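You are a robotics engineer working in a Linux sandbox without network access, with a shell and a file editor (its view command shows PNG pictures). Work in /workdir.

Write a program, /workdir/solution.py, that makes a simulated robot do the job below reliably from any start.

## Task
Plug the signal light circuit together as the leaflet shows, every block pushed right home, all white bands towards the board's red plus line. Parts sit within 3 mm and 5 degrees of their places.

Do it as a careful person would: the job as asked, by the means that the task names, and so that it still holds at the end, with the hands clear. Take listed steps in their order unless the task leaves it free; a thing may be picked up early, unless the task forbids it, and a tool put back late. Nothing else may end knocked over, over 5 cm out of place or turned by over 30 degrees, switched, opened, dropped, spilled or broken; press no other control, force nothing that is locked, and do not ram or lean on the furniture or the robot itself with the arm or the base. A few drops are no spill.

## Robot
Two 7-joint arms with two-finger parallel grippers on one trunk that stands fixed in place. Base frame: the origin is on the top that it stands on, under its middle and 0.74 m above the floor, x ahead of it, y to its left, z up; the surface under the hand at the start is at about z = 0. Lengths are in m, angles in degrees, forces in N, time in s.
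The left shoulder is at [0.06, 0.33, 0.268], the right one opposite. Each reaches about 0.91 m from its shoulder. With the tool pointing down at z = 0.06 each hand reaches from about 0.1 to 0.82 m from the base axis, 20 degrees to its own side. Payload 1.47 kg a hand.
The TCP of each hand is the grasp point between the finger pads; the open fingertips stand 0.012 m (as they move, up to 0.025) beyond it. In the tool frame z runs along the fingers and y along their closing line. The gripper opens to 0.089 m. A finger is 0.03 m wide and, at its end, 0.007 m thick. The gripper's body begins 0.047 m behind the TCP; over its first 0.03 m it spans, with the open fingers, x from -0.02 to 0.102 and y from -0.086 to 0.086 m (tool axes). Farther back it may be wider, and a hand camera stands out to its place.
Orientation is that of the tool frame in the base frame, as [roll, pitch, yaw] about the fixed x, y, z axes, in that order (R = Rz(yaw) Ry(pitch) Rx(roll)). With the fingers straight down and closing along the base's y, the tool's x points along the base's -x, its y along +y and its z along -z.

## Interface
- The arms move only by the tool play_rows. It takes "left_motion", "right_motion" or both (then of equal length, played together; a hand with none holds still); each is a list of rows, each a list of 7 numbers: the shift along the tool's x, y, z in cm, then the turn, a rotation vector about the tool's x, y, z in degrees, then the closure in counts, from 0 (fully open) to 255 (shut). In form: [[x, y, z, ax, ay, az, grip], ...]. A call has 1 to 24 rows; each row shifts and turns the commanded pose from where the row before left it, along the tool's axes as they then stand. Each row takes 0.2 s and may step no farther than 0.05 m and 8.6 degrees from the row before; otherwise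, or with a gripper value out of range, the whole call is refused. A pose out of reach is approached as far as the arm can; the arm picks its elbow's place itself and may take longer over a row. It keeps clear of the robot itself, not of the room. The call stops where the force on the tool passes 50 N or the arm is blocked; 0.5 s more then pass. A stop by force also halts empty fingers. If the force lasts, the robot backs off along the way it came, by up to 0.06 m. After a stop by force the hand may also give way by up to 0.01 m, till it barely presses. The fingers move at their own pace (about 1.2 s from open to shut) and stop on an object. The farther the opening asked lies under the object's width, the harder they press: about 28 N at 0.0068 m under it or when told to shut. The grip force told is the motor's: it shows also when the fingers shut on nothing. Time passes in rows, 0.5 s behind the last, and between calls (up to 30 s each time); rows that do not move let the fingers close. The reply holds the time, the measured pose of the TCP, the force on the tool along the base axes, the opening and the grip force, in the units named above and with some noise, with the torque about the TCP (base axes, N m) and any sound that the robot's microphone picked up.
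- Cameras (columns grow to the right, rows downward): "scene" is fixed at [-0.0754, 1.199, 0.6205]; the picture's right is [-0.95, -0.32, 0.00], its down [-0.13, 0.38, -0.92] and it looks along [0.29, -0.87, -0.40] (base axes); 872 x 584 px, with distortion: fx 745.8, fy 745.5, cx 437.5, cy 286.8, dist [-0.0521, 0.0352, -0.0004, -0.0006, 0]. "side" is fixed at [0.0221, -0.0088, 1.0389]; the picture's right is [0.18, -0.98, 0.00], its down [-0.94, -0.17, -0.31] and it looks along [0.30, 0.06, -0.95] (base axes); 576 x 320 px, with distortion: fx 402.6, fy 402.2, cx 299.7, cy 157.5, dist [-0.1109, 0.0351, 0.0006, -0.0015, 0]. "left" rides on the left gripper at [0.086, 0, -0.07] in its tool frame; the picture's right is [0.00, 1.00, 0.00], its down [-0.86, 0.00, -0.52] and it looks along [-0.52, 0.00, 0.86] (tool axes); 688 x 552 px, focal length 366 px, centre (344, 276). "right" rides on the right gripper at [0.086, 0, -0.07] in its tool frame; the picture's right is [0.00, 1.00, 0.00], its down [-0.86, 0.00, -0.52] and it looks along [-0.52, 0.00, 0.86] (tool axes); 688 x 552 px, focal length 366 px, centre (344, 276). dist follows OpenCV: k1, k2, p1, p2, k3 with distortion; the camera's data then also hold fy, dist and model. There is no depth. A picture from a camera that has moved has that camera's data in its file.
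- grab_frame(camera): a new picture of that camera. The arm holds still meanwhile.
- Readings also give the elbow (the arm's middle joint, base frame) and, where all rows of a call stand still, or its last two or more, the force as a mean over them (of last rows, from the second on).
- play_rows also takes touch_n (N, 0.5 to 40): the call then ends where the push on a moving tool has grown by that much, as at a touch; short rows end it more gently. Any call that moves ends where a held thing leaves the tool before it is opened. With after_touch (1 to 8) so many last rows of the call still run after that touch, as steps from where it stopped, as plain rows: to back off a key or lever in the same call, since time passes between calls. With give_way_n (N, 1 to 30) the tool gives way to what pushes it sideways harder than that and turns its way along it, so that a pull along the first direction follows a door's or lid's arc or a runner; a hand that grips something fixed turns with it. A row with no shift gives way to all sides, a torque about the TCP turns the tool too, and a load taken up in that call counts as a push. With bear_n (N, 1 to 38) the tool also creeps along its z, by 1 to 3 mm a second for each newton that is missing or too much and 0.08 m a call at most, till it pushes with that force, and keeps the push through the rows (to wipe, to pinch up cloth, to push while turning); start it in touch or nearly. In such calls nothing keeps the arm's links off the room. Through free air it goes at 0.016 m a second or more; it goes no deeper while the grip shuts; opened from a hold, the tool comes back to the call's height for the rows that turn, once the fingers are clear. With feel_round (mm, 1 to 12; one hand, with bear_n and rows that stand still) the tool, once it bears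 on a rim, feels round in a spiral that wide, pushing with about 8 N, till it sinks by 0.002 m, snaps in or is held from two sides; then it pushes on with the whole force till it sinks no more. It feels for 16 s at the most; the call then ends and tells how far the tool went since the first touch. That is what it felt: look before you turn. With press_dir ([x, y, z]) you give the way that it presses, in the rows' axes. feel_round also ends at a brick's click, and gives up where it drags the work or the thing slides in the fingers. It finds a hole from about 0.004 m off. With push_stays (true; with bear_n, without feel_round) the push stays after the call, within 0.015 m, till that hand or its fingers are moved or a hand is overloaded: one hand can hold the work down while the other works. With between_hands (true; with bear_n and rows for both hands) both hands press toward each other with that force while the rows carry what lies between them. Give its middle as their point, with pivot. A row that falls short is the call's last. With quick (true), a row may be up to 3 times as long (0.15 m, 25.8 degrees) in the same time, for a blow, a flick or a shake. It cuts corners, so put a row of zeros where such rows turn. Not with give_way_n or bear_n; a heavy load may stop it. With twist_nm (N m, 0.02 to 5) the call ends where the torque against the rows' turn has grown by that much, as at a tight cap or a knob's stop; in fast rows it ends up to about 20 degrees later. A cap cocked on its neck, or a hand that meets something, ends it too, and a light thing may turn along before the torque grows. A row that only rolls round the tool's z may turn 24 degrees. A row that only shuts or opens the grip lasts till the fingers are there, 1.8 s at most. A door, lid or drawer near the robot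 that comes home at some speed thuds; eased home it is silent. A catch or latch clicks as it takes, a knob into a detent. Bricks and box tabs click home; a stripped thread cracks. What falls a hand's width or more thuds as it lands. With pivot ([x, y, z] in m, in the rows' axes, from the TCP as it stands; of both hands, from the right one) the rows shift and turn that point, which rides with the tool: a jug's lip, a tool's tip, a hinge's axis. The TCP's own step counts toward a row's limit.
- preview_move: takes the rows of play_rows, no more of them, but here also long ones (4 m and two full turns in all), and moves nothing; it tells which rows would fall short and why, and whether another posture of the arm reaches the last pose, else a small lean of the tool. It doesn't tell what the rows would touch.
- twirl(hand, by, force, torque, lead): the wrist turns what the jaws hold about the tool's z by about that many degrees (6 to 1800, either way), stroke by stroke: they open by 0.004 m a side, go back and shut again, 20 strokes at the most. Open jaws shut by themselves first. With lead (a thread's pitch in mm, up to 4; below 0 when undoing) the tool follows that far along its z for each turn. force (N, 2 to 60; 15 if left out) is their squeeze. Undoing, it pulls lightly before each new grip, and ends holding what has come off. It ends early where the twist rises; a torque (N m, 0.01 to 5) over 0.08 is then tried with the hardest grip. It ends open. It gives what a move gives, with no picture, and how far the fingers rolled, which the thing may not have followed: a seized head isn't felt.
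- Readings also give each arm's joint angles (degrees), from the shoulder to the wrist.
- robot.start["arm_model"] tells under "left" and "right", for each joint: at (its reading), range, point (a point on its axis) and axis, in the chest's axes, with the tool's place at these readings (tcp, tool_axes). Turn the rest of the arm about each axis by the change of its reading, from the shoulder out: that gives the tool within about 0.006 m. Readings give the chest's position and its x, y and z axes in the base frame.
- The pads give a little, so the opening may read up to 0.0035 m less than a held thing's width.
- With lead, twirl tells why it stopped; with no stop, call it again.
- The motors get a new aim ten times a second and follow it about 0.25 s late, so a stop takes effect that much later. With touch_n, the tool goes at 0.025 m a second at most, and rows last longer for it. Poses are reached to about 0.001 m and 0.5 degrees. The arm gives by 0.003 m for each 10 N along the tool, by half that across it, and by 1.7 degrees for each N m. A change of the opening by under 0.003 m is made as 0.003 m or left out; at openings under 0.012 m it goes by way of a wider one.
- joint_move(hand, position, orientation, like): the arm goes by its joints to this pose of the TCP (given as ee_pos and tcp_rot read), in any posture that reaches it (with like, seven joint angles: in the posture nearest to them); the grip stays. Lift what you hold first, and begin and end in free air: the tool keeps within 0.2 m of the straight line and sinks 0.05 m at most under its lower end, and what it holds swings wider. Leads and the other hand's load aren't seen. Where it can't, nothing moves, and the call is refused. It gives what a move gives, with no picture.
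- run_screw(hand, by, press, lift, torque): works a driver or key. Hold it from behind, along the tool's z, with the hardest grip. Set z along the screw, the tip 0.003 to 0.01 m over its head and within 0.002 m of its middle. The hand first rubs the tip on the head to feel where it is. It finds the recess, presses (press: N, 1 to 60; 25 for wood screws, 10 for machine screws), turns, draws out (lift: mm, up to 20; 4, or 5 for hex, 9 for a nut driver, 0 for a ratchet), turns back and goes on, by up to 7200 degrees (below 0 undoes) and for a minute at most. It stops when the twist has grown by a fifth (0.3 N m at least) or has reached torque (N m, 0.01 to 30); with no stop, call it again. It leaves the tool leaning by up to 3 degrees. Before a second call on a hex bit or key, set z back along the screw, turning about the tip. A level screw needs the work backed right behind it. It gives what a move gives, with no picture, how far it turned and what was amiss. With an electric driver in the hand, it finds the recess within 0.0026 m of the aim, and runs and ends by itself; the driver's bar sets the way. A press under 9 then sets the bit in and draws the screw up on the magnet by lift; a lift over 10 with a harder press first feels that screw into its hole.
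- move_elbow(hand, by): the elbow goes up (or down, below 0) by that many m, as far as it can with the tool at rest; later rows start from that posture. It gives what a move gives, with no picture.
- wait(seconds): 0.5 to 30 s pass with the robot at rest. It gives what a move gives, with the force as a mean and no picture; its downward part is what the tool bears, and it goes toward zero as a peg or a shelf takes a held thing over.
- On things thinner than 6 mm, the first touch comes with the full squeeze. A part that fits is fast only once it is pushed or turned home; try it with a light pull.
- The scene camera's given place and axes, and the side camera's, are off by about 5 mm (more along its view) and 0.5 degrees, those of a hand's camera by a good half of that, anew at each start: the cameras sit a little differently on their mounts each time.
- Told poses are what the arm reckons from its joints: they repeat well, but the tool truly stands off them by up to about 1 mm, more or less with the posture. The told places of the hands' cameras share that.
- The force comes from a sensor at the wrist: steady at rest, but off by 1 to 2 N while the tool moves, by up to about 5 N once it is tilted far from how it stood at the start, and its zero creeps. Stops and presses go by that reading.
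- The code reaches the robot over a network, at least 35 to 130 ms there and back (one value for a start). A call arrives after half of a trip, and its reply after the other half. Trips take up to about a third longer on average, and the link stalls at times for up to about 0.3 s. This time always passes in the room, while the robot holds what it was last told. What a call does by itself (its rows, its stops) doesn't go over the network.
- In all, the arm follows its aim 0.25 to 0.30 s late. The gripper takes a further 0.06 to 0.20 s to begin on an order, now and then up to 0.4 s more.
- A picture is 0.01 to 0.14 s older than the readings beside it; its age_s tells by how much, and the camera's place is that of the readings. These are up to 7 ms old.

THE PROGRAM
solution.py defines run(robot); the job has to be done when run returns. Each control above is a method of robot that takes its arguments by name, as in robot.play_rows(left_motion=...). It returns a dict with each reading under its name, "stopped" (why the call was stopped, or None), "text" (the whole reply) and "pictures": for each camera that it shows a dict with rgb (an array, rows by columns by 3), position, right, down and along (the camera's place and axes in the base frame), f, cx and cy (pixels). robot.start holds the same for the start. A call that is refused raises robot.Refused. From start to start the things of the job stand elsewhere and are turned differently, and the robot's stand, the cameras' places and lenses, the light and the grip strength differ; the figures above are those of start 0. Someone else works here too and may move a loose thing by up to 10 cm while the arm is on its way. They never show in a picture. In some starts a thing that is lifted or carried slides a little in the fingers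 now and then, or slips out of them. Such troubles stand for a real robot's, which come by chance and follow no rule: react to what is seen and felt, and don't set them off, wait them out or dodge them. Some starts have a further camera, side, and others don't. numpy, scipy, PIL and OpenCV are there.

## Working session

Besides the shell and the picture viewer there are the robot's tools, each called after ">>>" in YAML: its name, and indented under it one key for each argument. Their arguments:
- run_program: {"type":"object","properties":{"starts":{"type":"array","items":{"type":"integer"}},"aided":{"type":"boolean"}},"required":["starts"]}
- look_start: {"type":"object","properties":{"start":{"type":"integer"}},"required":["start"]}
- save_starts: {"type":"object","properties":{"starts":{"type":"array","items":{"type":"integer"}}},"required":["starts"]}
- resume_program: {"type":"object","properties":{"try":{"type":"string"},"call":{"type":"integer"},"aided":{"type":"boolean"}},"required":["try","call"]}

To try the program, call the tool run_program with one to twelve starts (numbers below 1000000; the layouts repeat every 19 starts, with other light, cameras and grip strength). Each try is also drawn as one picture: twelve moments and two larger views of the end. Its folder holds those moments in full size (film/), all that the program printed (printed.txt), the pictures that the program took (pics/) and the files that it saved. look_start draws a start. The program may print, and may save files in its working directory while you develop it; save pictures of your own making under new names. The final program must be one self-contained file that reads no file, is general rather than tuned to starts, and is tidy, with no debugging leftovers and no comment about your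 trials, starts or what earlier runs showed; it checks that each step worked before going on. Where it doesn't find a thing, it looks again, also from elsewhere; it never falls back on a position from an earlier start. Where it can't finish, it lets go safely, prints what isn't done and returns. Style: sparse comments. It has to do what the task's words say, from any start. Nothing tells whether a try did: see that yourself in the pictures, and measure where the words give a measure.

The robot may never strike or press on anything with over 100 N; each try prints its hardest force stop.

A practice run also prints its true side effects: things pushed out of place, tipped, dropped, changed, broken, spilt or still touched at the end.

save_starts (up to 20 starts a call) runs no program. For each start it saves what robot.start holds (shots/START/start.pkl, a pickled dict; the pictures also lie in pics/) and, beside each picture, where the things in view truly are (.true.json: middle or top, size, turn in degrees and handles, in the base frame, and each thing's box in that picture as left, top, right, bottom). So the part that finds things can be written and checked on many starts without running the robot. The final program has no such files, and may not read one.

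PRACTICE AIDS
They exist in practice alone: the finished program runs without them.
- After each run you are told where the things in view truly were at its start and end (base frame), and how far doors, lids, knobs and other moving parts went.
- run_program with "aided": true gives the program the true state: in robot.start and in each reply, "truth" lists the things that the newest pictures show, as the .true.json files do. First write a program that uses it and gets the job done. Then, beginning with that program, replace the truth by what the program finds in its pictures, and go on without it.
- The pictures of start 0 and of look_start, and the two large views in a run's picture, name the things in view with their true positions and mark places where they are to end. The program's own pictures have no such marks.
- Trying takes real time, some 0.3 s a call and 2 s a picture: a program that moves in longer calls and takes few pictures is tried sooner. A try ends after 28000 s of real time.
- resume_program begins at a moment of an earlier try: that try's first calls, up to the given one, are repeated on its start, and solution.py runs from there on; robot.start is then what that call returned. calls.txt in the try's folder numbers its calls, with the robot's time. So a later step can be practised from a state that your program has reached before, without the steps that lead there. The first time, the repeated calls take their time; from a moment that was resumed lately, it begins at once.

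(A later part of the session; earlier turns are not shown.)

```bash
cd /workdir; cat src/40_world.py
```

```text
# ---------------------------------------------------------------- where things are

MAP_STEP = 0.003
MAP = patch((0.3, 0), 0.6, MAP_STEP)[:, 100:-95]
# A block at rest: upright, on either side or on either end.
RESTS = np.array([flat_pose(0, 0, z, yaw) @ turn(axis, angle) for yaw in range(0, 360, 15) for axis, angle, z in
                  (("x", 0, 0), ("y", 90, 0.0105), ("y", -90, 0.0105), ("x", 90, 0.018), ("x", -90, 0.018))])
TUMBLES = np.array([turn("ZYZ", (yaw, tilt, roll)) for yaw in range(0, 360, 20) for tilt in range(0, 181, 20)
                    for roll in np.linspace(0, 360, 1 + round(15 * math.sin(math.radians(tilt))), endpoint=False)])


def mosaic(views, height, colour=None):
    """The mean fit to the colour, or else the ink, at each place of the map at this height; 0 where unseen."""
    total, count = np.zeros((2,) + MAP.shape[:2], np.float32)
    for view in views:
        pixels = view.project(MAP + (0, 0, height))
        seen = view.sample(view.open, pixels)
        total += seen * view.sample(view.colour(colour) if colour else view.ink(), pixels)
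        count += seen
    return total / np.maximum(count, 1)


def slab_pattern(half, rim=0.018):
    """A high rectangle with a low rim round it."""
    out = (np.abs(patch((0, 0), math.hypot(*half) + rim, MAP_STEP)[..., :2]) - half).max(-1)
    return (2.0 * (out < 0) - (out < rim)).astype(np.float32)


def print_pattern():
    x, y, _ = patch((0, 0), 0.162, MAP_STEP / 3).transpose(2, 0, 1)
    ink, inside = cv2.GaussianBlur(print_darkness(x, y), (0, 0), 2.5), (np.abs(x) < 0.131) & (np.abs(y) < 0.096)
    return ((ink - ink[inside].mean()) * inside)[::3, ::3]


def find_pattern(field, pattern, height, yaws):
    """The pose at which the pattern agrees best with the field."""
    best, middle = (-np.inf, None), (len(pattern) // 2,) * 2
    for yaw in yaws:
        turned = cv2.warpAffine(pattern, cv2.getRotationMatrix2D(middle, -yaw, 1), pattern.shape)
        _, score, _, (u, v) = cv2.minMaxLoc(cv2.filter2D(field, -1, turned, borderType=cv2.BORDER_CONSTANT))
        best = max(best, (score, flat_pose(*MAP[v, u, :2], height, yaw)), key=lambda b: b[0])
    return best[1]


def over(T, half, points, margin=0.0):
    return (np.abs(apply(inverse(T), points)[..., :2]) < half[:2] + margin).all(-1)


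def pictures_of(views, point):
    """The pictures that show the point, nearest first."""
    around = point + grid(*[(-0.008, 0.008)] * 3)
    return sorted((view for view in views if view.shows(around).any()),
                  key=lambda view: np.linalg.norm(view.pose[:3, 3] - point) + 0.3 * (1 - view.shows(around).mean()))


def crosses(line, boxes):
    return any(box.distance(line).min() < 0.002 for box in boxes)


def best_poses(shape, views, poses, nudges, count):
    """So many of the poses as fit the pictures best at a glance, each with the best of the nudges."""
    pick, moves, scores = slice(None, None, 3), twist(np.c_[nudges, 0 * nudges]), 0
    for view in views:
        weight, channel = view.sight(shape, poses, pick)
        scores += np.array([(weight * view.evidence(shape.points[pick], T @ poses, channel)).sum(1) for T in moves])
    return [moves[scores[:, k].argmax()] @ poses[k] for k in np.argsort(-scores.max(0))[:count]]


def print_misses(found, board):
    return np.concatenate([(view.project(apply(board, marks[:, :3])) - marks[:, 3:]).ravel() for view, marks in found])


class Block:
    def __init__(self, kind, T):
        self.kind, self.shape, self.pose = kind, BLOCKS[kind], T
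        self.slot, self.home = None, False

    @property
    def middle(self):
        return apply(self.pose, self.shape.middle[None])[0]

    def boxes(self):
        return [box.moved(self.pose) for box in self.shape.boxes]

    def balls(self, T):
        return np.array([[*(T @ box.frame)[:3, 3], np.linalg.norm(box.half) * 0.9] for box in self.shape.boxes])


class World:
    """What is known of the board, the racks, the leaflet and the blocks."""

    def __init__(self):
        self.fixtures, self.leaflet, self.blocks, self.held = {}, None, [], []

    @property
    def board(self):
        return self.fixtures["board"]

    def fixture_boxes(self):
        return [FIXTURES[name].boxes[0].moved(T) for name, T in self.fixtures.items()]

    def leaflet_box(self):
        return Box(self.leaflet @ turn("y", 30), (-0.003, -0.22, 0), (0.1, 0.22, 0.31))

    def obstacles(self, but=None):
        if self.leaflet is None:
            return [Box(shift(0.40) @ turn("y", 30), (0, -1, 0), (0.2, 1, 0.31))]
        return [self.leaflet_box(), *self.fixture_boxes(),
                *(block.shape.bounds.moved(block.pose) for block in self.blocks if block is not but)]

    def surroundings(self, point, but=None):
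        """All that fingers could meet near this point."""
        near = [block for block in self.blocks if block is not but and np.linalg.norm(block.middle - point) < 0.16]
        boxes = [box for box in (*self.fixture_boxes(), *ROOM, *STAND, *FEET) if box.distance(point) < 0.2]
        return [self.leaflet_box(), *boxes, *(box for block in near for box in block.boxes())]

    def walls(self, point, but):
        """The surroundings of a block's middle, without what it lies on."""
        return [box for box in self.surroundings(point, but) if box.corners()[:, 2].max() > point[2] - 0.007]

    def move_board(self, T):
        for block in self.blocks:
            if block.slot is not None:
                block.pose = T @ inverse(self.board) @ block.pose
        self.fixtures["board"] = T

    def track_board(self, views, screens=()):
        """Fit the board's pose to its printed marks. Returns whether the board is about where it was."""
        screens, begin = [*screens, *self.screens()], self.board
        expected = sum(view.clear_of(begin, mark, screens) for view in views for mark in LANDMARKS)
        found = [(view, view.landmarks(begin, 0.005, screens)) for view in views]

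        def moved(x):
            return begin @ flat_pose(x[0] * MM, x[1] * MM, 0, x[2])

        def misses(x):
            return np.r_[x * (0.7, 0.7, 3), print_misses(found, moved(x))]

        x = least_squares(misses, np.zeros(3), loss="soft_l1").x
        if (np.abs(misses(x)[3:]) < 2).sum() / 2 < 0.4 * expected - 1:
            return False
        self.move_board(moved(x))
        return True

    def screens(self, but=None):
        return self.fixture_boxes() + [box for block in self.blocks if block is not but for box in block.boxes()[:2]]

    def find_board(self, views):
        T = find_pattern(mosaic(views, BOARD_TOP), print_pattern(), BOARD_TOP, range(0, 360, 2))
        line = grid(np.linspace(-0.125, 0.095, 60), np.linspace(0.072, 0.087, 10), [0])

        def red_line(T):
            return sum(view.sample(view.fits, view.project(apply(T, line)), CHANNEL["red"]).mean() for view in views)

        T = max(T, T @ turn("z", 180), key=red_line)
        if sum(len(view.landmarks(T, 0.007)) for view in views) < 8:
            return False
        self.move_board(T)
        return True

    def find_racks(self, views):
        for colour in ("black", "navy"):
            shape = FIXTURES[colour]
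            pattern = slab_pattern(shape.boxes[0].half[:2])
            T = find_pattern(mosaic(views, RACK_TOP, colour), pattern, RACK_TOP, range(0, 180, 4))
            self.fixtures[colour] = refine(shape, views, T, (4, 4, 0, 0, 0, 2))

    def find_leaflet(self, views):
        field = mosaic(views, 0, "paper")
        for name, T in self.fixtures.items():
            field[over(T, FIXTURES[name].boxes[0].half, MAP, 0.012)] = -0.3
        field[MAP[..., 0] < 0.33] = -1
        self.leaflet = find_pattern(field, slab_pattern((0.05, 0.21), 0.025), 0, range(-30, 31, 2)) @ shift(-0.05)

    def calibrate(self, views):
        """Fit the board's pose and the cameras' mounts to the printed marks. Returns whether they agree."""
        arms = list({view.arm.name: view.arm for view in views}.values())
        spread = np.array([0.003, 0.003, 0.006, 0.006, 0.006, 0.006])
        begin = self.board

        def assume(x):
            self.fixtures["board"] = begin @ flat_pose(x[0] * MM, x[1] * MM, 0, x[2])
            for arm, error in zip(arms, x[3:].reshape(-1, 6)):
                arm.camera_error = twist(error * spread)

        def misses(x):
            assume(x)
            return np.r_[x[3:], print_misses(found, self.board)]

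        x = np.zeros(3 + 6 * len(arms))
        for reach in (0.008, 0.003):
            found = [(view, view.landmarks(self.board, reach, self.screens())) for view in views]
            x = least_squares(misses, x, loss="soft_l1").x
            assume(x)
        near = [view.arm for view, marks in found if len(marks) >= 6 and view.told[2, 3] < 0.25]
        if min(near.count(arm) for arm in arms) < 2 or np.median(np.abs(print_misses(found, self.board))) > 1.5:
            assume(0 * x)
            return False
        self.balance(views)
        return True

    def balance(self, views):
        """Set each camera's gains so that the bare board reads grey."""
        blank = apply(self.board, grid((-0.061, 0.005, 0.066), np.linspace(-0.07, 0.07, 15), [0]))
        for arm in {view.arm for view in views}:
            greys = np.vstack([view.picture[tuple(view.project(blank[view.shows(blank)]).astype(int).T[::-1])]
                               for view in views if view.arm is arm])
            if len(greys):
                arm.gains = BOARD_GREY / np.median(greys, 0)
        for view in views:
            view.develop()

    def supports(self):
        return [(None, None)] + [(T, FIXTURES[name].boxes[0].half) for name, T in self.fixtures.items()]

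    def missing(self, kind):
        return KINDS.count(kind) - sum(block.kind == kind for block in self.blocks + self.held)

    def spare(self, kind):
        return [block for block in self.blocks if block.kind == kind and not block.slot]

    def at(self, slot):
        return next((block for block in self.blocks if block.slot == slot), None)

    def done(self, slot):
        return self.at(slot) is not None and self.at(slot).home

    def in_the_way(self, slot):
        room = Box(self.board @ shift(*slot), (-0.024, -0.02, 0), (0.024, 0.02, 0.06))
        return [block for block in self.blocks
                if not block.slot and box_gaps(block.pose[None], block.shape.boxes, [room]).min() < 0]

    def in_reach(self, point):
        x, y = point[0], abs(point[1])
        return (0 < x < 0.62 and y < 0.55 and math.hypot(x - 0.06, y - 0.33) > 0.07
                and self.leaflet_box().distance(point * (1, 1, 0) + (0, 0, 0.002)) > 0)

    def rest_poses(self, shape, view, pixel):
        """Poses at rest in which the block's mark would show at this pixel."""
        marks = apply(RESTS, shape.mark_middle[None])[:, 0]
        eye, ray, found = view.pose[:3, 3], view.ray(pixel), []
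        for top, half in self.supports():
            lift = np.where(RESTS[:, 2, 2] > 0.5, 0.018, 0) if top is None else top[2, 3]
            placed = RESTS.copy()
            placed[:, :3, 3] += eye + np.outer((marks[:, 2] + lift - eye[2]) / ray[2], ray) - marks
            middles = apply(placed, shape.middle[None])[:, 0]
            if top is None:
                borne = ~np.any([over(*support, middles, -0.004) for support in self.supports()[1:]], 0)
            else:
                borne = over(top, half, middles)
            found += list(placed[borne])
        return np.array(found)

    def spots(self, shape, part, views):
        """Pictures, pixels and stretches of their rays at which this part of such a block may be, best first."""
        found, channel = [], CHANNEL[shape.colours[part]]
        for view in views:
            size = view.f * 0.55 * np.median(shape.boxes[part].half) / (view.pose[2, 3] - 0.02)
            inner, outer = (cv2.blur(cv2.blur(view.fits[channel], (k, k)), (k, k)).astype(np.float32)
                            for k in (int(2.5 * size) | 1, int(9 * size) | 1))
            field = cv2.GaussianBlur(inner - 1.3 * outer, (0, 0), 1.5)
            v, u = np.nonzero((field == cv2.dilate(field, np.ones((int(5 * size) | 1,) * 2))) & (field > 30))
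            found += [(field[y, x], view, np.array([x, y], float)) for x, y in zip(u, v)]
        taken = [box for block in self.blocks for box in block.boxes()[:2]]
        for _, view, pixel in sorted(found, key=lambda f: -f[0]):
            ray = view.ray(pixel)
            line = view.pose[:3, 3] + np.outer((np.arange(2, 15) * 0.005 - view.pose[2, 3]) / min(ray[2], -0.1), ray)
            if ray[2] < -0.3 and self.in_reach(line[0]) and not crosses(line[:9], taken):
                yield view, pixel, line

    def best_rest(self, shape, views, poses):
        """The best fit that can be reached from these poses by sliding and turning on the level."""
        screens = self.screens()
        nudges = 0.5 * np.median(shape.boxes[shape.mark].half) * grid((-1, 0, 1), (-1, 0, 1), [0])
        starts = best_poses(shape, views, poses, nudges, 5)
        if max(Match(shape, views, T, screens).edges for T in starts[:3]) < 0.08:
            return None
        matches = [Match(shape, views, refine(shape, views, T, (2, 2, 0, 0, 0, 6), None, screens, 3, 60), screens)
                   for T in starts]
        T = max(matches, key=lambda m: m.score).pose
        return self.settle(shape, views, T, screens)

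    def best_tumble(self, shape, views, middle):
        """The best fit in any orientation, with the block's middle near this point."""
        screens, nudges = self.screens(), 0.004 * np.vstack([np.zeros(3), np.eye(3), -np.eye(3)])
        starts = best_poses(shape, views, pose(middle) @ TUMBLES @ pose(-shape.middle), nudges, 24)
        for spread, rounds, keep in ((1, 3, 6), (0.6, 6, 2), (0.3, 6, 1)):
            spread = spread * np.array([3, 3, 3, 10, 10, 10])
            matches = [Match(shape, views, refine(shape, views, T, spread, None, screens, rounds), screens)
                       for T in starts]
            matches.sort(key=lambda m: -m.score)
            starts = [match.pose for match in matches[:keep]]
        return matches[0]

    def settle(self, shape, views, T, screens):
        """Fit a loose block, and let it lean where several pictures agree that it does."""
        level = Match(shape, views, refine(shape, views, T, (1.5, 1.5, 0, 0, 0, 4), None, screens), screens)
        if level.shown < 1.5 or level.edges < 0.15:
            return level
        free = Match(shape, views, refine(shape, views, level.pose, (2, 2, 2.5, 6, 6, 3), None, screens, 9), screens)
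        hooked = T[2, 2] > 0.7 and T[2, 3] < RACK_TOP - MM
        return free if hooked or free.score > level.score * 1.15 and gap(free.pose, level.pose)[1] > 5 else level

    def standing(self, kind, views):
        """Matches for such a block in the racks and in its own places on the board."""
        shape, screens = BLOCKS[kind], self.screens()
        places = [self.fixtures[rack] @ shift(x, y) for rack in ("black", "navy") for x, y in RACK_SLOTS]
        for T in places + [self.board @ shift(*slot) for wanted, slot in CIRCUIT if wanted == kind]:
            near = pictures_of(views, T[:3, 3] + (0, 0, 0.02))[:4]
            match = max((Match(shape, near, T @ turn("z", flip), screens) for flip in (0, 180)[:1 + banded(kind)]),
                        key=lambda m: m.score)
            if match.mark > 0.25 and match.body > 0.2:
                fitted = refine(shape, near, match.pose, (1, 1, 0, 0, 0, 0), None, screens, 4)
                match = Match(shape, near, fitted, screens)
                if match.sure or T[2, 3] < BOARD_TOP - MM:
                    yield match

    def slot_of(self, block):
        """The place in the circuit that the block stands in, if any."""
        for kind, slot in CIRCUIT:
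            distance, angle = gap(self.board @ shift(*slot), block.pose)
            if kind == block.kind and distance < 0.003 and (angle < 5 or angle > 175 and not banded(kind)):
                return slot
        return None

    def loose(self, kind, views):
        """Matches for such a block at rest on the table, the board or a rack."""
        shape, wanted, taken, tries = BLOCKS[kind], self.missing(kind), [], 0
        for view, pixel, line in self.spots(shape, shape.mark, views):
            if crosses(line[:9], taken):
                continue
            poses = self.rest_poses(shape, view, pixel)
            near = [view] + [other for other in pictures_of(views, line[2]) if other is not view][:3]
            match, tries = self.best_rest(shape, near, poses) if len(poses) else None, tries + 1
            if match and match.likely:
                yield match
                if match.sure:
                    taken += Block(kind, match.pose).boxes()[:2]
                    wanted -= 1
            if wanted == 0 or tries > 20:
                return

    def fallen(self, kind, views):
        """Matches for such a block however it has come to lie."""
        shape, screens, tried = BLOCKS[kind], self.screens(), []
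        channel, ball = CHANNEL[shape.colours[0]], grid(*[(-0.007, 0, 0.007)] * 3)

        def fullest(middles):
            points = (middles[:, None] + ball).reshape(-1, 3)
            fill = sum((view.sample(view.fits, view.project(points), channel) / 255 - 0.4) * view.shows(points, screens)
                       for view in views).reshape(len(middles), -1).mean(1)
            return fill.max(), middles[fill.argmax()]

        places = [fullest(line) for _, _, line in itertools.islice(self.spots(shape, 0, views), 30)]
        for fill, middle in sorted(places, key=lambda place: -place[0]):
            if fill > 0.1 and len(tried) < 4:
                middle = fullest(fullest(middle + ball)[1] + 0.4 * ball)[1]
                if all(np.linalg.norm(middle - other) > 0.008 for other in tried):
                    tried.append(middle)
                    yield self.best_tumble(shape, pictures_of(views, middle)[:4], middle)

    def search(self, matches, views, doubt=0.0):
        return [(match.rate + match.edges - doubt, match, kind)
                for kind in BLOCKS if self.missing(kind) for match in matches(kind, views)]

    def adopt(self, found, edges=0.0):
        for _, match, kind in sorted(found, key=lambda f: -f[0]):
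            block = Block(kind, match.pose)
            if (match.likely and match.edges > edges and self.missing(kind)
                    and all(np.linalg.norm(other.middle - block.middle) > 0.017 for other in self.blocks)):
                block.slot = self.slot_of(block)
                self.blocks.append(block)

    def find_blocks(self, views):
        """Add the blocks that are not known and that these pictures show."""
        self.adopt(self.search(self.standing, views))
        level = self.search(self.loose, views)
        self.adopt(level, 0.42)
        self.adopt(level + [found for found in self.search(self.fallen, views, 0.1) if found[1].edges > 0.34])

    def find_again(self, view, block):
        """Fit a block at rest to one near picture. Returns False if it should show there and does not."""
        shape, screens = block.shape, self.screens(block)

        def fit(T):
            return Match(shape, [view], refine(shape, [view], T, (1.5, 1.5, 0, 0, 0, 3), None, screens), screens)

        match = fit(block.pose)
        if not match.sure:
            wide = fit(refine(shape, [view], block.pose, (5, 5, 0, 0, 0, 10), None, screens, 6, 240, faces=0.5))
            match = max(match, wide, key=lambda m: m.edges)
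        if match.fair:
            turned = Match(shape, [view], match.pose @ turn("z", 180), screens)
            block.pose = (turned if banded(block.kind) and turned.rate > match.rate + 0.02 else match).pose
        return match.fair or Match(shape, [view], block.pose, screens).shown < 0.5

    def seat_height(self, views, block):
        """How far a plugged block stands above the board, or None if it does not show."""
        shape, screens = block.shape, self.screens(block)
        match = Match(shape, views, refine(shape, views, block.pose, (0, 0, 2.5, 0, 0, 0), None, screens), screens)
        return match.pose[2, 3] - BOARD_TOP if match.fair else None
```

```bash
cd /workdir; cat dev/hook.py dev/hook_drop.py; ls runs/041_start0; grep -n "DROP\|afresh\|Not done" runs/041_start0/log.txt | head -60
```

```text
# ---- DEV HOOK
import pickle as _pk, sys as _sys, time as _time, traceback as _tb
_LOG = open('log.txt', 'w'); _PK = open('views.pkl', 'wb'); _S = dict(n=0, t=0, truth=None, job=None)
np.set_printoptions(linewidth=200, precision=4, suppress=True)
def _log(*a): print('%4d %6.1f' % (_S['n'], _S['t']), *a, file=_LOG, flush=True)
class _Proxy:
    def __init__(s, r): s.r = r; s.start = r.start; s.Refused = r.Refused
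    def __getattr__(s, name):
        def call(**k):
            try: rep = getattr(s.r, name)(**k)
            except s.r.Refused as e:
                _S['n'] += 1; _log('REFUSED', name, str(e)[:300]); raise
            _S['n'] += 1; _S['t'] = rep.get('time', _S['t']) or _S['t']
            if rep.get('truth') is not None: _S['truth'] = rep['truth']
            txt = rep['text']
            known = ('time', 'left_', 'right_', 'left j', 'right j', 'chest')
            extra = ' | '.join(l for l in txt.split('\n') if l and not l.startswith(known))
            if name == 'play_rows':
                h = 'left' if 'left_motion' in k else 'right'; rows = np.array(k[h + '_motion'])
                _log('  rows', h, len(rows), rows[:, :6].sum(0).round(2), int(rows[-1, 6]), {a: b for a, b in k.items() if 'motion' not in a}, '->', rep[h + '_ee_pos'], rep[h + '_contact_force'], rep[h + '_gripper_width'], extra[:400])
            elif name == 'joint_move':
                h = k['hand']; _log('  joint', h, np.round(k['position'], 3), np.round(k['like']).astype(int), 'off', np.abs(np.array(k['like']) - rep[h + '_joint angles']).max().round(), rep[h + '_gripper_width'], extra[:300])
            elif name == 'wait' and 'heard' in txt: _log('  wait', extra[:200])
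            return rep
        return call
def _wrap(cls, name, fmt=None):
    f = getattr(cls, name)
    def g(self, *a, **k):
        _log(name, *[getattr(x, 'name', None) or getattr(x, 'kind', None) or (x if isinstance(x, str) else (f'{x.arm.name} {x.block.kind} {x.grip and x.grip.use} c{x.cost:.1f} at {x.block.middle}' if isinstance(x, Pick) else '')) for x in a])
        try: return f(self, *a, **k)
        except Trouble as e:
            if not hasattr(e, 'seen'): e.seen = 1; _log('TROUBLE', name, e)
            raise
    setattr(cls, name, g)
for _n in ('survey', 'take', 'drag', 'put_down', 'hand_over', 'plug', 'push_home', 'press_again', 'recover', 'inspect', 'check_board'): _wrap(Job, _n)
_look = Job.look
def _look2(self, arm):
    v = _look(self, arm); w = self.world
    v.index = _S['views'] = _S.get('views', -1) + 1
    _pk.dump(dict(i=v.index, n=_S['n'], tag=_sys._getframe(1).f_code.co_name, hand=arm.name, png=cv2.imencode('.png', v.picture, [cv2.IMWRITE_PNG_COMPRESSION, 1])[1], f=v.f, centre=v.centre,
                  arms={a.name: dict(pose=a.pose, mount=a.mount, width=a.width, camera_error=a.camera_error, gains=a.gains, kind=a.block and a.block.kind, hold=a.hold, grip=a.grip and tuple(a.grip)) for a in self.arms},
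                  fixtures=dict(w.fixtures), leaflet=w.leaflet, blocks=[(b.kind, b.pose, b.slot) for b in w.blocks], truth=_S['truth']), _PK); _PK.flush()
    return v
Job.look = _look2
def _delta(A, B):
    D = inverse(A) @ B
    return np.r_[D[:3, 3] * 1000, np.degrees(rotvec(D[:3, :3]))].round(1)
_ch = Job.check_hold
def _ch2(self, arm, views):
    H = arm.hold; r = _ch(self, arm, views); m = Match(arm.block.shape, views, arm.pose @ arm.hold)
    _log(' hold', arm.name, [v.index for v in views], _delta(H, arm.hold), 'e%.2f b%.2f m%.2f s%.2f' % (m.edges, m.body, m.mark, m.shown)); return r
Job.check_hold = _ch2
_fa = World.find_again
def _fa2(self, view, block, *a):
    T = block.pose; r = _fa(self, view, block, *a); m = Match(block.shape, [view], block.pose, self.screens(block))
    if banded(block.kind): _log(' flip', block.kind, '%.3f' % (m.rate - Match(block.shape, [view], block.pose @ turn('z', 180), self.screens(block)).rate))
    _log(' again', view.index, block.kind, r, _delta(T, block.pose), 'e%.2f b%.2f m%.2f s%.2f' % (m.edges, m.body, m.mark, m.shown)); return r
World.find_again = _fa2
_tbd = World.track_board
def _tbd2(self, views, *a):
    T = self.board; r = _tbd(self, views, *a); _log(' board', views[0].index, r, _delta(T, self.board)); return r
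World.track_board = _tbd2
_sh = World.seat_height
def _sh2(self, views, block):
    r = _sh(self, views, block); s = self.screens(block)
    m = Match(block.shape, views, refine(block.shape, views, block.pose, (0, 0, 2.5, 0, 0, 0), None, s), s)
    _log(' home', [v.index for v in views], block.kind, r is not None, 'z%.1f' % (1000 * (m.pose[2, 3] - BOARD_TOP)), 'e%.2f b%.2f m%.2f s%.2f' % (m.edges, m.body, m.mark, m.shown)); return r
World.seat_height = _sh2
_run = run
def run(robot):
    t0 = _time.time()
    try: _run(_Proxy(robot))
    except Exception:
        _log(_tb.format_exc()); raise
    finally: _log('END real %.0f' % (_time.time() - t0))
_sl = Mover.slide
def _sl2(self, arm, goal, *a, **k):
    r = _sl(self, arm, goal, *a, **k)
    if r: _log('  err', arm.name, (1000 * (arm.pose - goal)[:3, 3]).round(1), 'ang %.2f' % gap(arm.pose, goal)[1], 'tilt %.0f' % math.degrees(math.acos(min(1, -goal[2, 2]))))
    return r
Mover.slide = _sl2


# ---- DEV: injected drops
_rng = np.random.default_rng(); _D = dict(n=0, last=None)
_carry = Job.carry
def _drop(self, arm, why):
    _D['n'] += 1; _D['last'] = len(self.left_to_do())
    _log('DROP', why, arm.name, arm.block.kind, (arm.pose @ arm.hold)[:3, 3])
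    self.mover.set_width(arm, arm.grip.width + 0.025); self.mover.set_width(arm, 0); self.check_grip(arm)
def _carry2(self, arm, way):
    caller = _sys._getframe(1).f_code.co_name
    may = _D['last'] != len(self.left_to_do()) and caller != 'put_down'
    if may and arm.pose[2, 3] > 0.2 and _rng.random() < 0.7: _drop(self, arm, 'after pass')
    if may and caller == 'plug' and _rng.random() < 0.45:
        goal = flat_pose(*_rng.uniform(-0.05, 0.05, 2), _rng.uniform(0.0, 0.06), 0) @ way.poses[0] @ turn('z', _rng.uniform(-30, 30)) @ turn('x', _rng.uniform(-20, 20)) @ turn('y', _rng.uniform(-25, 10))
        self.mover.visit(arm, goal); _drop(self, arm, 'over board')
    _carry(self, arm, way)
    if may and caller == 'hand_over' and _rng.random() < 0.3: _drop(self, arm, 'before pass')
Job.carry = _carry2
_fb = World.find_blocks
def _fb2(self, views):
    t = _time.time(); _fb(self, views)
    _log(' found', views[0].index, len(self.blocks), 'missing', [k for k in BLOCKS if self.missing(k)], '%.0fs' % (_time.time() - t))
    for b in self.blocks:
        if not b.slot and (b.middle[2] > 0.036 or abs(b.pose[2, 0]) < 0.97) and not (b.pose[2, 2] > 0.99 and abs(b.pose[2, 3] - RACK_TOP) < 0.001):
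            m = Match(b.shape, pictures_of(views, b.middle)[:4], b.pose, self.screens(b))
            _log('  odd', b.kind, b.middle, 'up', b.pose[2, :3].round(2), 'e%.2f b%.2f m%.2f s%.2f' % (m.edges, m.body, m.mark, m.shown))
World.find_blocks = _fb2
calls.txt
film
film.png
log.txt
pics
printed.txt
solution.py
views.pkl
41:  58   95.1 DROP over board left green light [0.4474 0.1564 0.1162]
126: 139  218.3 DROP over board left resistor [0.3981 0.1409 0.1688]
261: 257  407.9 DROP after pass left red light [ 0.3201 -0.      0.2197]
361: 355  566.6 DROP after pass right resistor [0.3199 0.     0.2199]
456: 450  714.7 DROP after pass left red button [0.3208 0.0005 0.22  ]
586: 586  925.5 DROP after pass right yellow light [ 0.3198 -0.0004  0.2202]
724: 728 1141.8 DROP after pass right resistor [ 0.3197 -0.0001  0.2197]
826: 863 1360.7 DROP over board left yellow button [0.281  0.0565 0.115 ]
919: 954 1501.0 DROP before pass right link [ 0.3202 -0.0002  0.2202]
1009:1042 1638.8 DROP over board left fuse [0.3913 0.2558 0.1402]
```

```bash
cd /workdir; sed -n 1005,1200p runs/041_start0/log.txt | cut -c1-260
```

```text
1041 1637.2   rows left 7 [ 0.    0.   -9.03  0.    0.    0.  ] 255 {} -> [0.3346, 0.3971, 0.1413] [-0.7, 0.9, 0.1] 0.0209 
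1041 1637.2   err left [ 0.2 -0.  -0. ] ang 0.28 tilt 0
1041 1637.2 plug left 
1042 1638.8   joint left [0.403 0.254 0.166] [ 12   2   0 124   1  79  15] off 4.0 0.0209 
1042 1638.8 DROP over board left fuse [0.3913 0.2558 0.1402]
1043 1640.2   rows left 1 [0. 0. 0. 0. 0. 0.] 123 {} -> [0.4028, 0.2542, 0.166] [-0.8, 1.1, 0.4] 0.0461 heard: thud
1044 1641.6   rows left 1 [0. 0. 0. 0. 0. 0.] 255 {} -> [0.4029, 0.2542, 0.166] [-0.7, 1.2, 0.3] 0.0 
1044 1641.6 TROUBLE plug the fuse is not in the left hand
1044 1641.6 recover
1045 1642.7 survey fuse 
1046 1644.7   rows left 1 [0. 0. 0. 0. 0. 0.] 0 {} -> [0.4027, 0.2542, 0.1665] [-1.1, 1.2, 0.6] 0.0887 
1047 1648.6   joint left [0.255 0.1   0.22 ] [  42  -24    0  140   11   75 -142] off 1.0 0.0887 
1050 1651.9   joint left [0.255 0.32  0.22 ] [  32  -48  -24  152  -13   88 -160] off 1.0 0.0887 
1053 1654.5   joint left [0.415 0.32  0.22 ] [  59  -16  -53  126  -11   79 -168] off 2.0 0.0887 
1056 1658.2   joint left [0.415 0.1   0.22 ] [  36    2   -7  114    8   77 -154] off 8.0 0.0887 
1059 1661.1   rows right 1 [0. 0. 0. 0. 0. 0.] 0 {} -> [0.2999, -0.07, 0.2925] [0.5, 0.1, 0.8] 0.0887 
1060 1666.1   joint right [ 0.255 -0.1    0.22 ] [  42  -24    0  140   11   75 -142] off 2.0 0.0887 
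1063 1668.8   joint right [ 0.255 -0.32   0.22 ] [  32  -48  -24  152  -13   88 -160] off 0.0 0.0887 
1066 1671.5   joint right [ 0.415 -0.32   0.22 ] [  59  -16  -54  126  -11   79 -168] off 2.0 0.0887 
1069 1674.8   joint left [0.314 0.141 0.265] [  34  -19    1  128    2   85 -154] off 1.0 0.0887 
1070 1676.6   joint right [ 0.415 -0.1    0.22 ] [  35    2   -7  114    8   77 -154] off 9.0 0.0887 
1072 1677.7  board 219 True [-0.1 -1.2  0.   0.   0.   0.2]
1072 1677.7  found 219 12 missing [] 11s
1072 1677.7 take right fuse pass c2.2 at [0.3467 0.2781 0.0097]
1073 1692.7   rows right 1 [0. 0. 0. 0. 0. 0.] 117 {} -> [0.415, -0.1001, 0.2197] [1.1, -0.5, -0.2] 0.0488 
1074 1694.8   joint left [0.215 0.477 0.259] [ -30  -25  -10  135   -4  100 -154] off 2.0 0.0887 
1075 1698.2   joint right [0.344 0.278 0.126] [ 66  42  -1  75   0  59 -23] off 1.0 0.0488 
1077 1699.3  again 227 fuse True [ 0.1  1.  -0.3  2.7 -0.1  0.5] e0.48 b0.91 m0.91 s0.93
1078 1702.6   rows right 3 [-0.38 -0.33  6.39  0.17  0.12 -2.73] 117 {'touch_n': 6} -> [0.3436, 0.2779, 0.0619] [0.8, -0.8, 0.4] 0.0488 
1078 1702.6   err right [-0.3 -0.1 -0.1] ang 0.23 tilt 4
1079 1704.4   rows right 3 [ 0. -0.  3.  0.  0.  0.] 117 {'touch_n': 6} -> [0.345, 0.2798, 0.032] [0.8, -0.6, 0.2] 0.0488 
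1079 1704.4   err right [-0.2 -0.2 -0. ] ang 0.31 tilt 4
1080 1705.9   rows right 1 [0. 0. 0. 0. 0. 0.] 255 {} -> [0.3453, 0.2794, 0.0319] [1.1, -0.3, 0.1] 0.0367 
1081 1708.1   rows right 8 [  0.7    0.49 -10.92   0.     0.     0.  ] 255 {} -> [0.3453, 0.2799, 0.1412] [1.0, -0.8, 0.1] 0.0367 
1081 1708.1   err right [ 0.1 -0.1 -0.3] ang 0.21 tilt 4
1081 1708.1 hand_over right 
1082 1709.8   rows left 1 [0. 0. 0. 0. 0. 0.] 160 {} -> [0.2157, 0.4765, 0.2591] [-0.6, 0.9, 0.5] 0.0328 
1083 1713.4   joint right [ 0.32  -0.006  0.246] [ 47 -25  -3 146  31  42 113] off 2.0 0.0367 
1084 1717.3   joint left [0.32  0.074 0.294] [ 35 -40  -8 153  44  53   4] off 1.0 0.0328 
1088 1719.6  hold right [228, 229] [  7.6   0.    1.3  -0.  -18.4  -0. ] e0.12 b0.65 m0.65 s1.64
1089 1722.5   rows left 3 [ -0.01  -1.56   4.48 -18.55   0.17  -0.02] 160 {'touch_n': 6} -> [0.3203, 0.0482, 0.2527] [-0.6, 0.8, 0.6] 0.0328 
1089 1722.5   err left [ 0.4 -0.1 -0.4] ang 0.11 tilt 64
1090 1723.8   rows left 3 [0. 0. 3. 0. 0. 0.] 160 {'touch_n': 6} -> [0.321, 0.0437, 0.2499] [-0.5, 1.7, 0.7] 0.0328 stopped in row 2 (left hand): the force on the tool changed by as much as was asked; the commanded pose now lies on the row's line, as far along
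1091 1726.5   rows left 6 [ 0.01  1.84 -4.89 18.55 -0.17  0.02] 160 {'touch_n': 10} -> [0.3207, 0.0737, 0.2937] [-0.8, 0.7, 0.4] 0.0328 
1091 1726.5   err left [0.7 0.2 0.2] ang 0.30 tilt 45
1091 1726.5 TROUBLE hand_over the left hand met something
1091 1726.5 recover
1092 1727.6 survey fuse 
1093 1729.2   rows left 1 [0. 0. 0. 0. 0. 0.] 0 {} -> [0.3206, 0.0728, 0.2933] [-0.6, 0.6, 0.3] 0.0887 
1094 1730.7   joint right [ 0.488 -0.192  0.236] [ 22 -15  -5 136   4  42 112] off 1.0 0.0364 
1095 1734.3   joint left [0.255 0.1   0.22 ] [  42  -24    0  140   11   75 -142] off 1.0 0.0887 
1098 1736.8   joint left [0.255 0.32  0.22 ] [  32  -48  -24  152  -13   88 -160] off 1.0 0.0887 
1101 1739.5   joint left [0.415 0.32  0.22 ] [  59  -16  -53  126  -11   79 -168] off 2.0 0.0887 
1104 1742.6   joint left [0.415 0.1   0.22 ] [  36    2   -7  114    8   77 -154] off 7.0 0.0887 
1107 1749.6   joint right [ 0.255 -0.1    0.22 ] [  42  -24    0  140   11   75 -142] off 1.0 0.0364 
1110 1752.1   joint right [ 0.255 -0.32   0.22 ] [  32  -48  -24  152  -13   88 -160] off 1.0 0.0364 
1113 1755.6   joint right [ 0.415 -0.32   0.22 ] [  59  -16  -54  126  -11   79 -168] off 2.0 0.0364 
1116 1758.0   joint left [0.319 0.216 0.239] [  28  -15   -7  129    2   91 -154] off 0.0 0.0887 
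1117 1759.9   joint right [ 0.415 -0.1    0.22 ] [  35    2   -7  114    8   77 -154] off 11.0 0.0364 
1119 1761.0  board 230 True [-0.1 -1.3  0.   0.   0.   0.2]
1119 1761.0  found 230 11 missing [] 1s
1119 1761.0 hand_over right 
1120 1765.9   rows left 1 [0. 0. 0. 0. 0. 0.] 160 {} -> [0.3201, 0.2158, 0.2394] [-0.4, 1.0, 0.5] 0.0331 
1121 1772.5   joint right [ 0.32  -0.007  0.238] [ 46 -27  -7 154  63  37  82] off 2.0 0.0364 
1122 1776.3   joint left [0.32  0.074 0.294] [ 35 -40  -8 153  44  53   4] off 1.0 0.0331 
1126 1778.6  hold right [238, 239] [  8.7  -0.    3.9   0.  -41.6  -0. ] e0.43 b0.69 m0.69 s1.61
1127 1782.9   rows left 6 [ -0.02  -4.46   4.32 -41.51   0.14   0.01] 160 {'touch_n': 6} -> [0.3194, 0.0557, 0.2329] [-0.7, 0.5, 0.7] 0.0331 
1127 1782.9   err left [-0.5  0.1  0.2] ang 0.23 tilt 87
1128 1784.8   rows left 4 [-0. -0.  3.  0.  0.  0.] 160 {'touch_n': 6} -> [0.3197, 0.0332, 0.2304] [-0.3, 1.5, 0.3] 0.0337 stopped in row 4 (left hand): the force on the tool changed by as much as was asked; the commanded pose now lies on the row's line, as fa
1129 1788.4   rows left 8 [ 0.02  4.2  -5.92 41.51 -0.14 -0.01] 160 {'touch_n': 10} -> [0.3194, 0.0737, 0.2932] [-0.9, 0.3, 0.5] 0.0331 
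1129 1788.4   err left [-0.6  0.2 -0.3] ang 0.44 tilt 45
1129 1788.4 TROUBLE hand_over the left hand met something
1129 1788.4 recover
1130 1789.5 survey fuse 
1131 1791.1   rows left 1 [0. 0. 0. 0. 0. 0.] 0 {} -> [0.3199, 0.0737, 0.2937] [-0.7, 0.7, 0.3] 0.0887 
1132 1793.2   joint right [ 0.424 -0.191  0.307] [ 27 -37  -7 146   1  45  81] off 1.0 0.036 
1133 1796.9   joint left [0.255 0.1   0.22 ] [  42  -24    0  140   11   75 -142] off 1.0 0.0887 
1136 1800.2   joint left [0.255 0.32  0.22 ] [  32  -48  -24  152  -13   88 -160] off 1.0 0.0887 
1139 1803.7   joint left [0.415 0.32  0.22 ] [  59  -16  -53  126  -11   79 -168] off 2.0 0.0887 
1142 1807.4   joint left [0.415 0.1   0.22 ] [  36    2   -7  114    8   77 -154] off 5.0 0.0887 
1145 1813.8   joint right [ 0.255 -0.1    0.22 ] [  42  -24    0  140   11   75 -142] off 1.0 0.036 
1148 1817.1   joint right [ 0.255 -0.32   0.22 ] [  32  -48  -24  152  -13   88 -160] off 1.0 0.036 
1151 1819.7   joint right [ 0.415 -0.32   0.22 ] [  59  -16  -54  126  -11   79 -168] off 2.0 0.036 
1154 1822.2   joint left [0.372 0.187 0.226] [  29  -10   -5  126    0   81 -154] off 0.0 0.0887 
1155 1824.8   joint right [ 0.415 -0.1    0.22 ] [  35    2   -7  114    8   77 -154] off 10.0 0.036 
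1157 1825.8  board 240 True [ 0.  -1.3  0.   0.   0.   0.3]
1157 1825.8  found 240 11 missing [] 1s
1157 1825.8 hand_over right 
1158 1830.8   rows left 1 [0. 0. 0. 0. 0. 0.] 160 {} -> [0.3726, 0.1882, 0.2262] [-0.6, 0.6, 0.1] 0.0328 
1159 1837.0   joint right [ 0.32  -0.009  0.224] [ 17  -7   1 160 106  82  25] off 1.0 0.036 
1160 1840.9   joint left [0.32  0.074 0.294] [ 35 -40  -8 153  44  53   4] off 1.0 0.0328 
1164 1843.2  hold right [248, 249] [ 0.   0.  -0.6  0.   0.6 -0. ] e0.40 b0.51 m0.51 s1.60
1165 1846.6   rows left 2 [-0.02  0.11  4.56  0.61  0.13 -0.01] 160 {'touch_n': 6} -> [0.32, 0.0404, 0.2618] [-0.5, 0.6, 0.3] 0.0328 
1165 1846.6   err left [ 0.1 -0.2 -0.1] ang 0.34 tilt 44
1166 1848.6   rows left 4 [ 0. -0.  3.  0.  0.  0.] 160 {'touch_n': 6} -> [0.3203, 0.0247, 0.246] [-0.7, 1.1, 0.4] 0.0331 stopped in row 4 (left hand): the force on the tool changed by as much as was asked; the commanded pose now lies on the row's line, as far
1167 1851.9   rows left 7 [ 0.02 -0.11 -6.81 -0.61 -0.13  0.01] 160 {'touch_n': 10} -> [0.3201, 0.0728, 0.2938] [-0.5, 0.3, 0.3] 0.0328 
1167 1851.9   err left [ 0.1 -0.7  0.3] ang 0.42 tilt 45
1167 1851.9 TROUBLE hand_over the left hand met something
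1167 1851.9 recover
1168 1853.0 survey fuse 
1169 1854.6   rows left 1 [0. 0. 0. 0. 0. 0.] 0 {} -> [0.3199, 0.0732, 0.2935] [-0.5, 0.5, 0.3] 0.0884 
1170 1857.5   joint right [ 0.328 -0.146  0.18 ] [  3 -17   5 149  45  70  26] off 1.0 0.036 
1171 1859.1   joint right [ 0.406 -0.309  0.224] [ -7 -24   9 141   5  63  26] off 1.0 0.036 
1172 1862.8   joint left [0.255 0.1   0.22 ] [  42  -24    0  140   11   75 -142] off 1.0 0.0884 
1175 1865.3   joint left [0.255 0.32  0.22 ] [  32  -48  -24  152  -13   88 -160] off 0.0 0.0884 
1178 1868.7   joint left [0.415 0.32  0.22 ] [  59  -16  -53  126  -11   79 -168] off 2.0 0.0884 
1181 1872.4   joint left [0.415 0.1   0.22 ] [  36    2   -7  114    8   77 -154] off 4.0 0.0884 
1184 1877.7   joint right [ 0.255 -0.1    0.22 ] [  42  -24    0  140   11   75 -142] off 1.0 0.036 
1187 1880.2   joint right [ 0.255 -0.32   0.22 ] [  32  -48  -24  152  -13   88 -160] off 0.0 0.036 
1190 1883.7   joint right [ 0.415 -0.32   0.22 ] [  59  -16  -54  126  -11   79 -168] off 2.0 0.036 
1193 1886.2   joint left [0.366 0.189 0.228] [  34  -11  -10  126    1   82 -154] off 2.0 0.0884 
1194 1888.7   joint right [ 0.415 -0.1    0.22 ] [  35    2   -7  114    8   77 -154] off 12.0 0.036 
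1196 1889.8  board 250 True [-0.1 -1.3  0.   0.   0.   0.2]
1196 1889.8  found 250 11 missing [] 1s
1196 1889.8 hand_over right 
1197 1895.0   rows left 1 [0. 0. 0. 0. 0. 0.] 160 {} -> [0.3662, 0.1901, 0.2286] [-0.6, 0.8, 0.1] 0.0331 
1198 1901.9   joint right [ 0.3   -0.009  0.242] [ 14   1   2 163 109  99  16] off 7.0 0.036 
1199 1904.0   joint left [0.3   0.052 0.33 ] [  43  -38   -5  142   23   59 -151] off 1.0 0.0331 
1203 1906.3  hold right [258, 259] [ 0.6 -0.   1.1 -0.  -2.6 -0. ] e0.37 b0.50 m0.50 s1.60
1204 1908.9   rows left 2 [ 0.06  0.25  4.33  2.68 -0.1   0.21] 160 {'touch_n': 6} -> [0.2999, 0.0324, 0.2915] [-0.4, 0.2, 0.7] 0.0331 
1204 1908.9   err left [ 0.5  0.4 -0. ] ang 0.30 tilt 33
1205 1910.9   rows left 4 [0. 0. 3. 0. 0. 0.] 160 {'touch_n': 6} -> [0.3001, 0.0195, 0.2709] [-0.7, 1.6, 0.7] 0.0331 stopped in row 4 (left hand): the force on the tool changed by as much as was asked; the commanded pose now lies on the row's line, as far alon
1206 1914.2   rows left 7 [-0.06 -0.26 -6.74 -2.68  0.1  -0.21] 160 {'touch_n': 10} -> [0.3003, 0.0525, 0.3293] [-0.4, 0.4, 0.1] 0.0331 
1206 1914.2   err left [ 0.3  0.5 -0.7] ang 0.10 tilt 30
1206 1914.2 TROUBLE hand_over the left hand met something
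1206 1914.2 recover
1207 1915.3 survey fuse 
1208 1916.9   rows left 1 [0. 0. 0. 0. 0. 0.] 0 {} -> [0.3002, 0.0522, 0.3298] [-0.5, 0.6, 0.1] 0.0884 
1209 1919.9   joint right [ 0.27  -0.25   0.265] [ 27 -21  -9 132   2 102  16] off 1.0 0.036 
1210 1921.1   joint left [0.255 0.1   0.22 ] [  42  -24    0  140   10   75 -141] off 1.0 0.0884 
1213 1923.8   joint left [0.255 0.32  0.22 ] [  35  -49  -26  152  -14   89 -158] off 0.0 0.0884 
1216 1927.2   joint left [0.415 0.32  0.22 ] [  59  -16  -53  126  -11   79 -168] off 2.0 0.0884 
1219 1931.0   joint left [0.415 0.1   0.22 ] [  36    2   -7  114    8   77 -154] off 9.0 0.0884 
1222 1936.1   joint right [ 0.255 -0.1    0.22 ] [  42  -24    0  140   11   75 -142] off 1.0 0.036 
1225 1938.9   joint right [ 0.255 -0.32   0.22 ] [  32  -48  -24  152  -13   88 -160] off 1.0 0.036 
1228 1941.6   joint right [ 0.415 -0.32   0.22 ] [  59  -16  -54  126  -11   79 -168] off 2.0 0.036 
1231 1944.2   joint left [0.31  0.179 0.253] [  40  -10   -8  123   -1   96 -154] off 0.0 0.0884 
1232 1946.7   joint right [ 0.415 -0.1    0.22 ] [  35    2   -7  114    8   77 -154] off 11.0 0.036 
1234 1947.8  board 260 True [-0.1  1.5  0.   0.   0.   0.2]
1234 1947.8  found 260 11 missing [] 1s
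1234 1947.8 hand_over right 
1235 1953.6   rows left 1 [0. 0. 0. 0. 0. 0.] 160 {} -> [0.3104, 0.1802, 0.2528] [-0.3, 1.0, 0.2] 0.0328 
1236 1953.6 REFUSED joint_move it found no way there; nothing moved
1237 1957.0   joint right [ 0.278 -0.039  0.214] [ 27   0  -7 134  53  89 -42] off 3.0 0.036 
1238 1959.3   joint right [ 0.284 -0.008  0.263] [ 15  -1   1 147  83  97  33] off 12.0 0.036 
1239 1961.2   joint left [0.249 0.067 0.334] [  50  -67   -1  165   16   39 -114] off 2.0 0.0328 
1243 1963.5  hold right [268, 269] [-0.8  0.  -1.8 -0.   2.5 -0. ] e0.40 b0.45 m0.45 s1.60
1244 1966.3   rows left 2 [ 0.04 -0.26  4.75 -2.41 -0.15 -0.13] 160 {'touch_n': 6} -> [0.2636, 0.0353, 0.3022] [0.0, 0.7, 0.5] 0.0328 
1244 1966.3   err left [0.2 0.7 0.8] ang 0.20 tilt 43
1245 1968.2   rows left 4 [0. 0. 3. 0. 0. 0.] 160 {'touch_n': 6} -> [0.2709, 0.0215, 0.2847] [-0.4, 1.1, 1.1] 0.0328 stopped in row 4 (left hand): the force on the tool changed by as much as was asked; the commanded pose now lies on the row's line, as far alon
1246 1972.5   rows left 8 [-0.05  0.28 -7.    2.41  0.15  0.13] 160 {'touch_n': 10} -> [0.2492, 0.0666, 0.3335] [-0.2, 0.4, 0.0] 0.0328 
1246 1972.5   err left [ 0.3 -0.  -0. ] ang 0.14 tilt 45
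1246 1972.5 TROUBLE hand_over the left hand met something
1246 1972.5 recover
1247 1973.6 survey fuse 
1248 1975.2   rows left 1 [0. 0. 0. 0. 0. 0.] 0 {} -> [0.2492, 0.0666, 0.3334] [-0.4, 0.3, 0.2] 0.0887 
1249 1978.4   joint right [ 0.255 -0.232  0.242] [ 32 -18 -10 134   3 100  33] off 2.0 0.036 
1250 1980.3   joint left [0.255 0.1   0.22 ] [  42  -24    0  140   11   75 -142] off 0.0 0.0887 
1253 1982.8   joint left [0.255 0.32  0.22 ] [  32  -48  -24  152  -13   88 -160] off 1.0 0.0887 
1256 1985.4   joint left [0.415 0.32  0.22 ] [  59  -16  -53  126  -11   79 -168] off 2.0 0.0887 
1259 1989.2   joint left [0.415 0.1   0.22 ] [  36    2   -7  114    8   77 -154] off 8.0 0.0887 
1262 1994.6   joint right [ 0.255 -0.1    0.22 ] [  42  -24    0  140   11   75 -142] off 1.0 0.036 
1265 1997.3   joint right [ 0.255 -0.32   0.22 ] [  32  -48  -24  152  -13   88 -160] off 0.0 0.036 
1268 2000.8   joint right [ 0.415 -0.32   0.22 ] [  59  -16  -54  126  -11   79 -168] off 2.0 0.036 
1271 2004.2   joint left [0.224 0.136 0.273] [  46  -12   -1  123    5  105 -154] off 0.0 0.0887 
1272 2006.0   joint right [ 0.415 -0.1    0.22 ] [  35    2   -7  114    8   77 -154] off 9.0 0.036 
1274 2007.0  board 270 True [-0.  -1.2  0.   0.   0.   0.3]
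1274 2007.0  found 270 11 missing [] 1s
1274 2007.0 hand_over right 
1275 2012.5   rows left 1 [0. 0. 0. 0. 0. 0.] 160 {} -> [0.2249, 0.136, 0.2732] [-0.6, 1.0, 0.1] 0.0328 
1276 2014.0   joint left [0.28  0.275 0.229] [  24  -16   -6  134   -4   98 -154] off 0.0 0.0328 
1277 2019.5   joint right [ 0.283 -0.007  0.265] [ 15  -3   1 148  82  95  35] off 5.0 0.036 
1278 2021.5   joint left [0.249 0.067 0.334] [  50  -67   -1  165   16   39 -114] off 1.0 0.0328 
1282 2023.9  hold right [278, 279] [-0.1 -0.   0.4 -0.  -1.  -0. ] e0.42 b0.47 m0.47 s1.60
1283 2026.5   rows left 2 [ 0.09  0.12  4.48  1.1  -0.02  0.02] 160 {'touch_n': 6} -> [0.2608, 0.0378, 0.3012] [-0.4, 0.3, 0.4] 0.0328 
1283 2026.5   err left [-0.4 -0.3  0. ] ang 0.35 tilt 46
1284 2028.5   rows left 4 [0. 0. 3. 0. 0. 0.] 160 {'touch_n': 6} -> [0.2686, 0.0236, 0.2847] [-0.6, 1.5, 0.7] 0.0328 stopped in row 4 (left hand): the force on the tool changed by as much as was asked; the commanded pose now lies on the row's line, as far alon
1285 2031.8   rows left 7 [-0.09 -0.12 -6.8  -1.1   0.02 -0.02] 160 {'touch_n': 10} -> [0.2486, 0.0672, 0.3335] [-0.4, 0.6, 0.1] 0.0328 
1285 2031.8   err left [-0.3  0.6 -0. ] ang 0.22 tilt 45
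1285 2031.8 TROUBLE hand_over the left hand met something
1285 2031.8 recover
1286 2032.9 survey fuse 
1287 2034.5   rows left 1 [0. 0. 0. 0. 0. 0.] 0 {} -> [0.2486, 0.0667, 0.3333] [-0.5, 0.4, 0.1] 0.0887 
1288 2037.7   joint right [ 0.282 -0.279  0.241] [ 10 -20   1 134   2  98  35] off 1.0 0.036 
1289 2039.4   joint left [0.255 0.1   0.22 ] [  42  -24    0  140   11   75 -142] off 1.0 0.0887 
1292 2041.9   joint left [0.255 0.32  0.22 ] [  32  -48  -24  152  -13   88 -160] off 1.0 0.0887 
1295 2044.6   joint left [0.415 0.32  0.22 ] [  59  -16  -53  126  -11   79 -168] off 2.0 0.0887 
1298 2047.7   joint left [0.415 0.1   0.22 ] [  36    2   -7  114    8   77 -154] off 10.0 0.0887 
1301 2053.2   joint right [ 0.255 -0.1    0.22 ] [  42  -24    0  140   11   75 -142] off 1.0 0.036 
1304 2055.7   joint right [ 0.255 -0.32   0.22 ] [  32  -48  -24  152  -13   88 -160] off 0.0 0.036 
1307 2058.5   joint right [ 0.415 -0.32   0.22 ] [  59  -16  -54  126  -11   79 -168] off 2.0 0.036 
1310 2061.8   joint left [0.296 0.145 0.213] [  43  -17   -6  135    1   80 -154] off 0.0 0.0887 
1311 2064.4   joint right [ 0.415 -0.1    0.22 ] [  35    2   -7  114    8   77 -154] off 12.0 0.036 
1313 2065.4  board 280 True [ 0.1 -1.4  0.   0.   0.   0.2]
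1313 2065.4  found 280 11 missing [] 1s
1313 2065.4 hand_over right 
```

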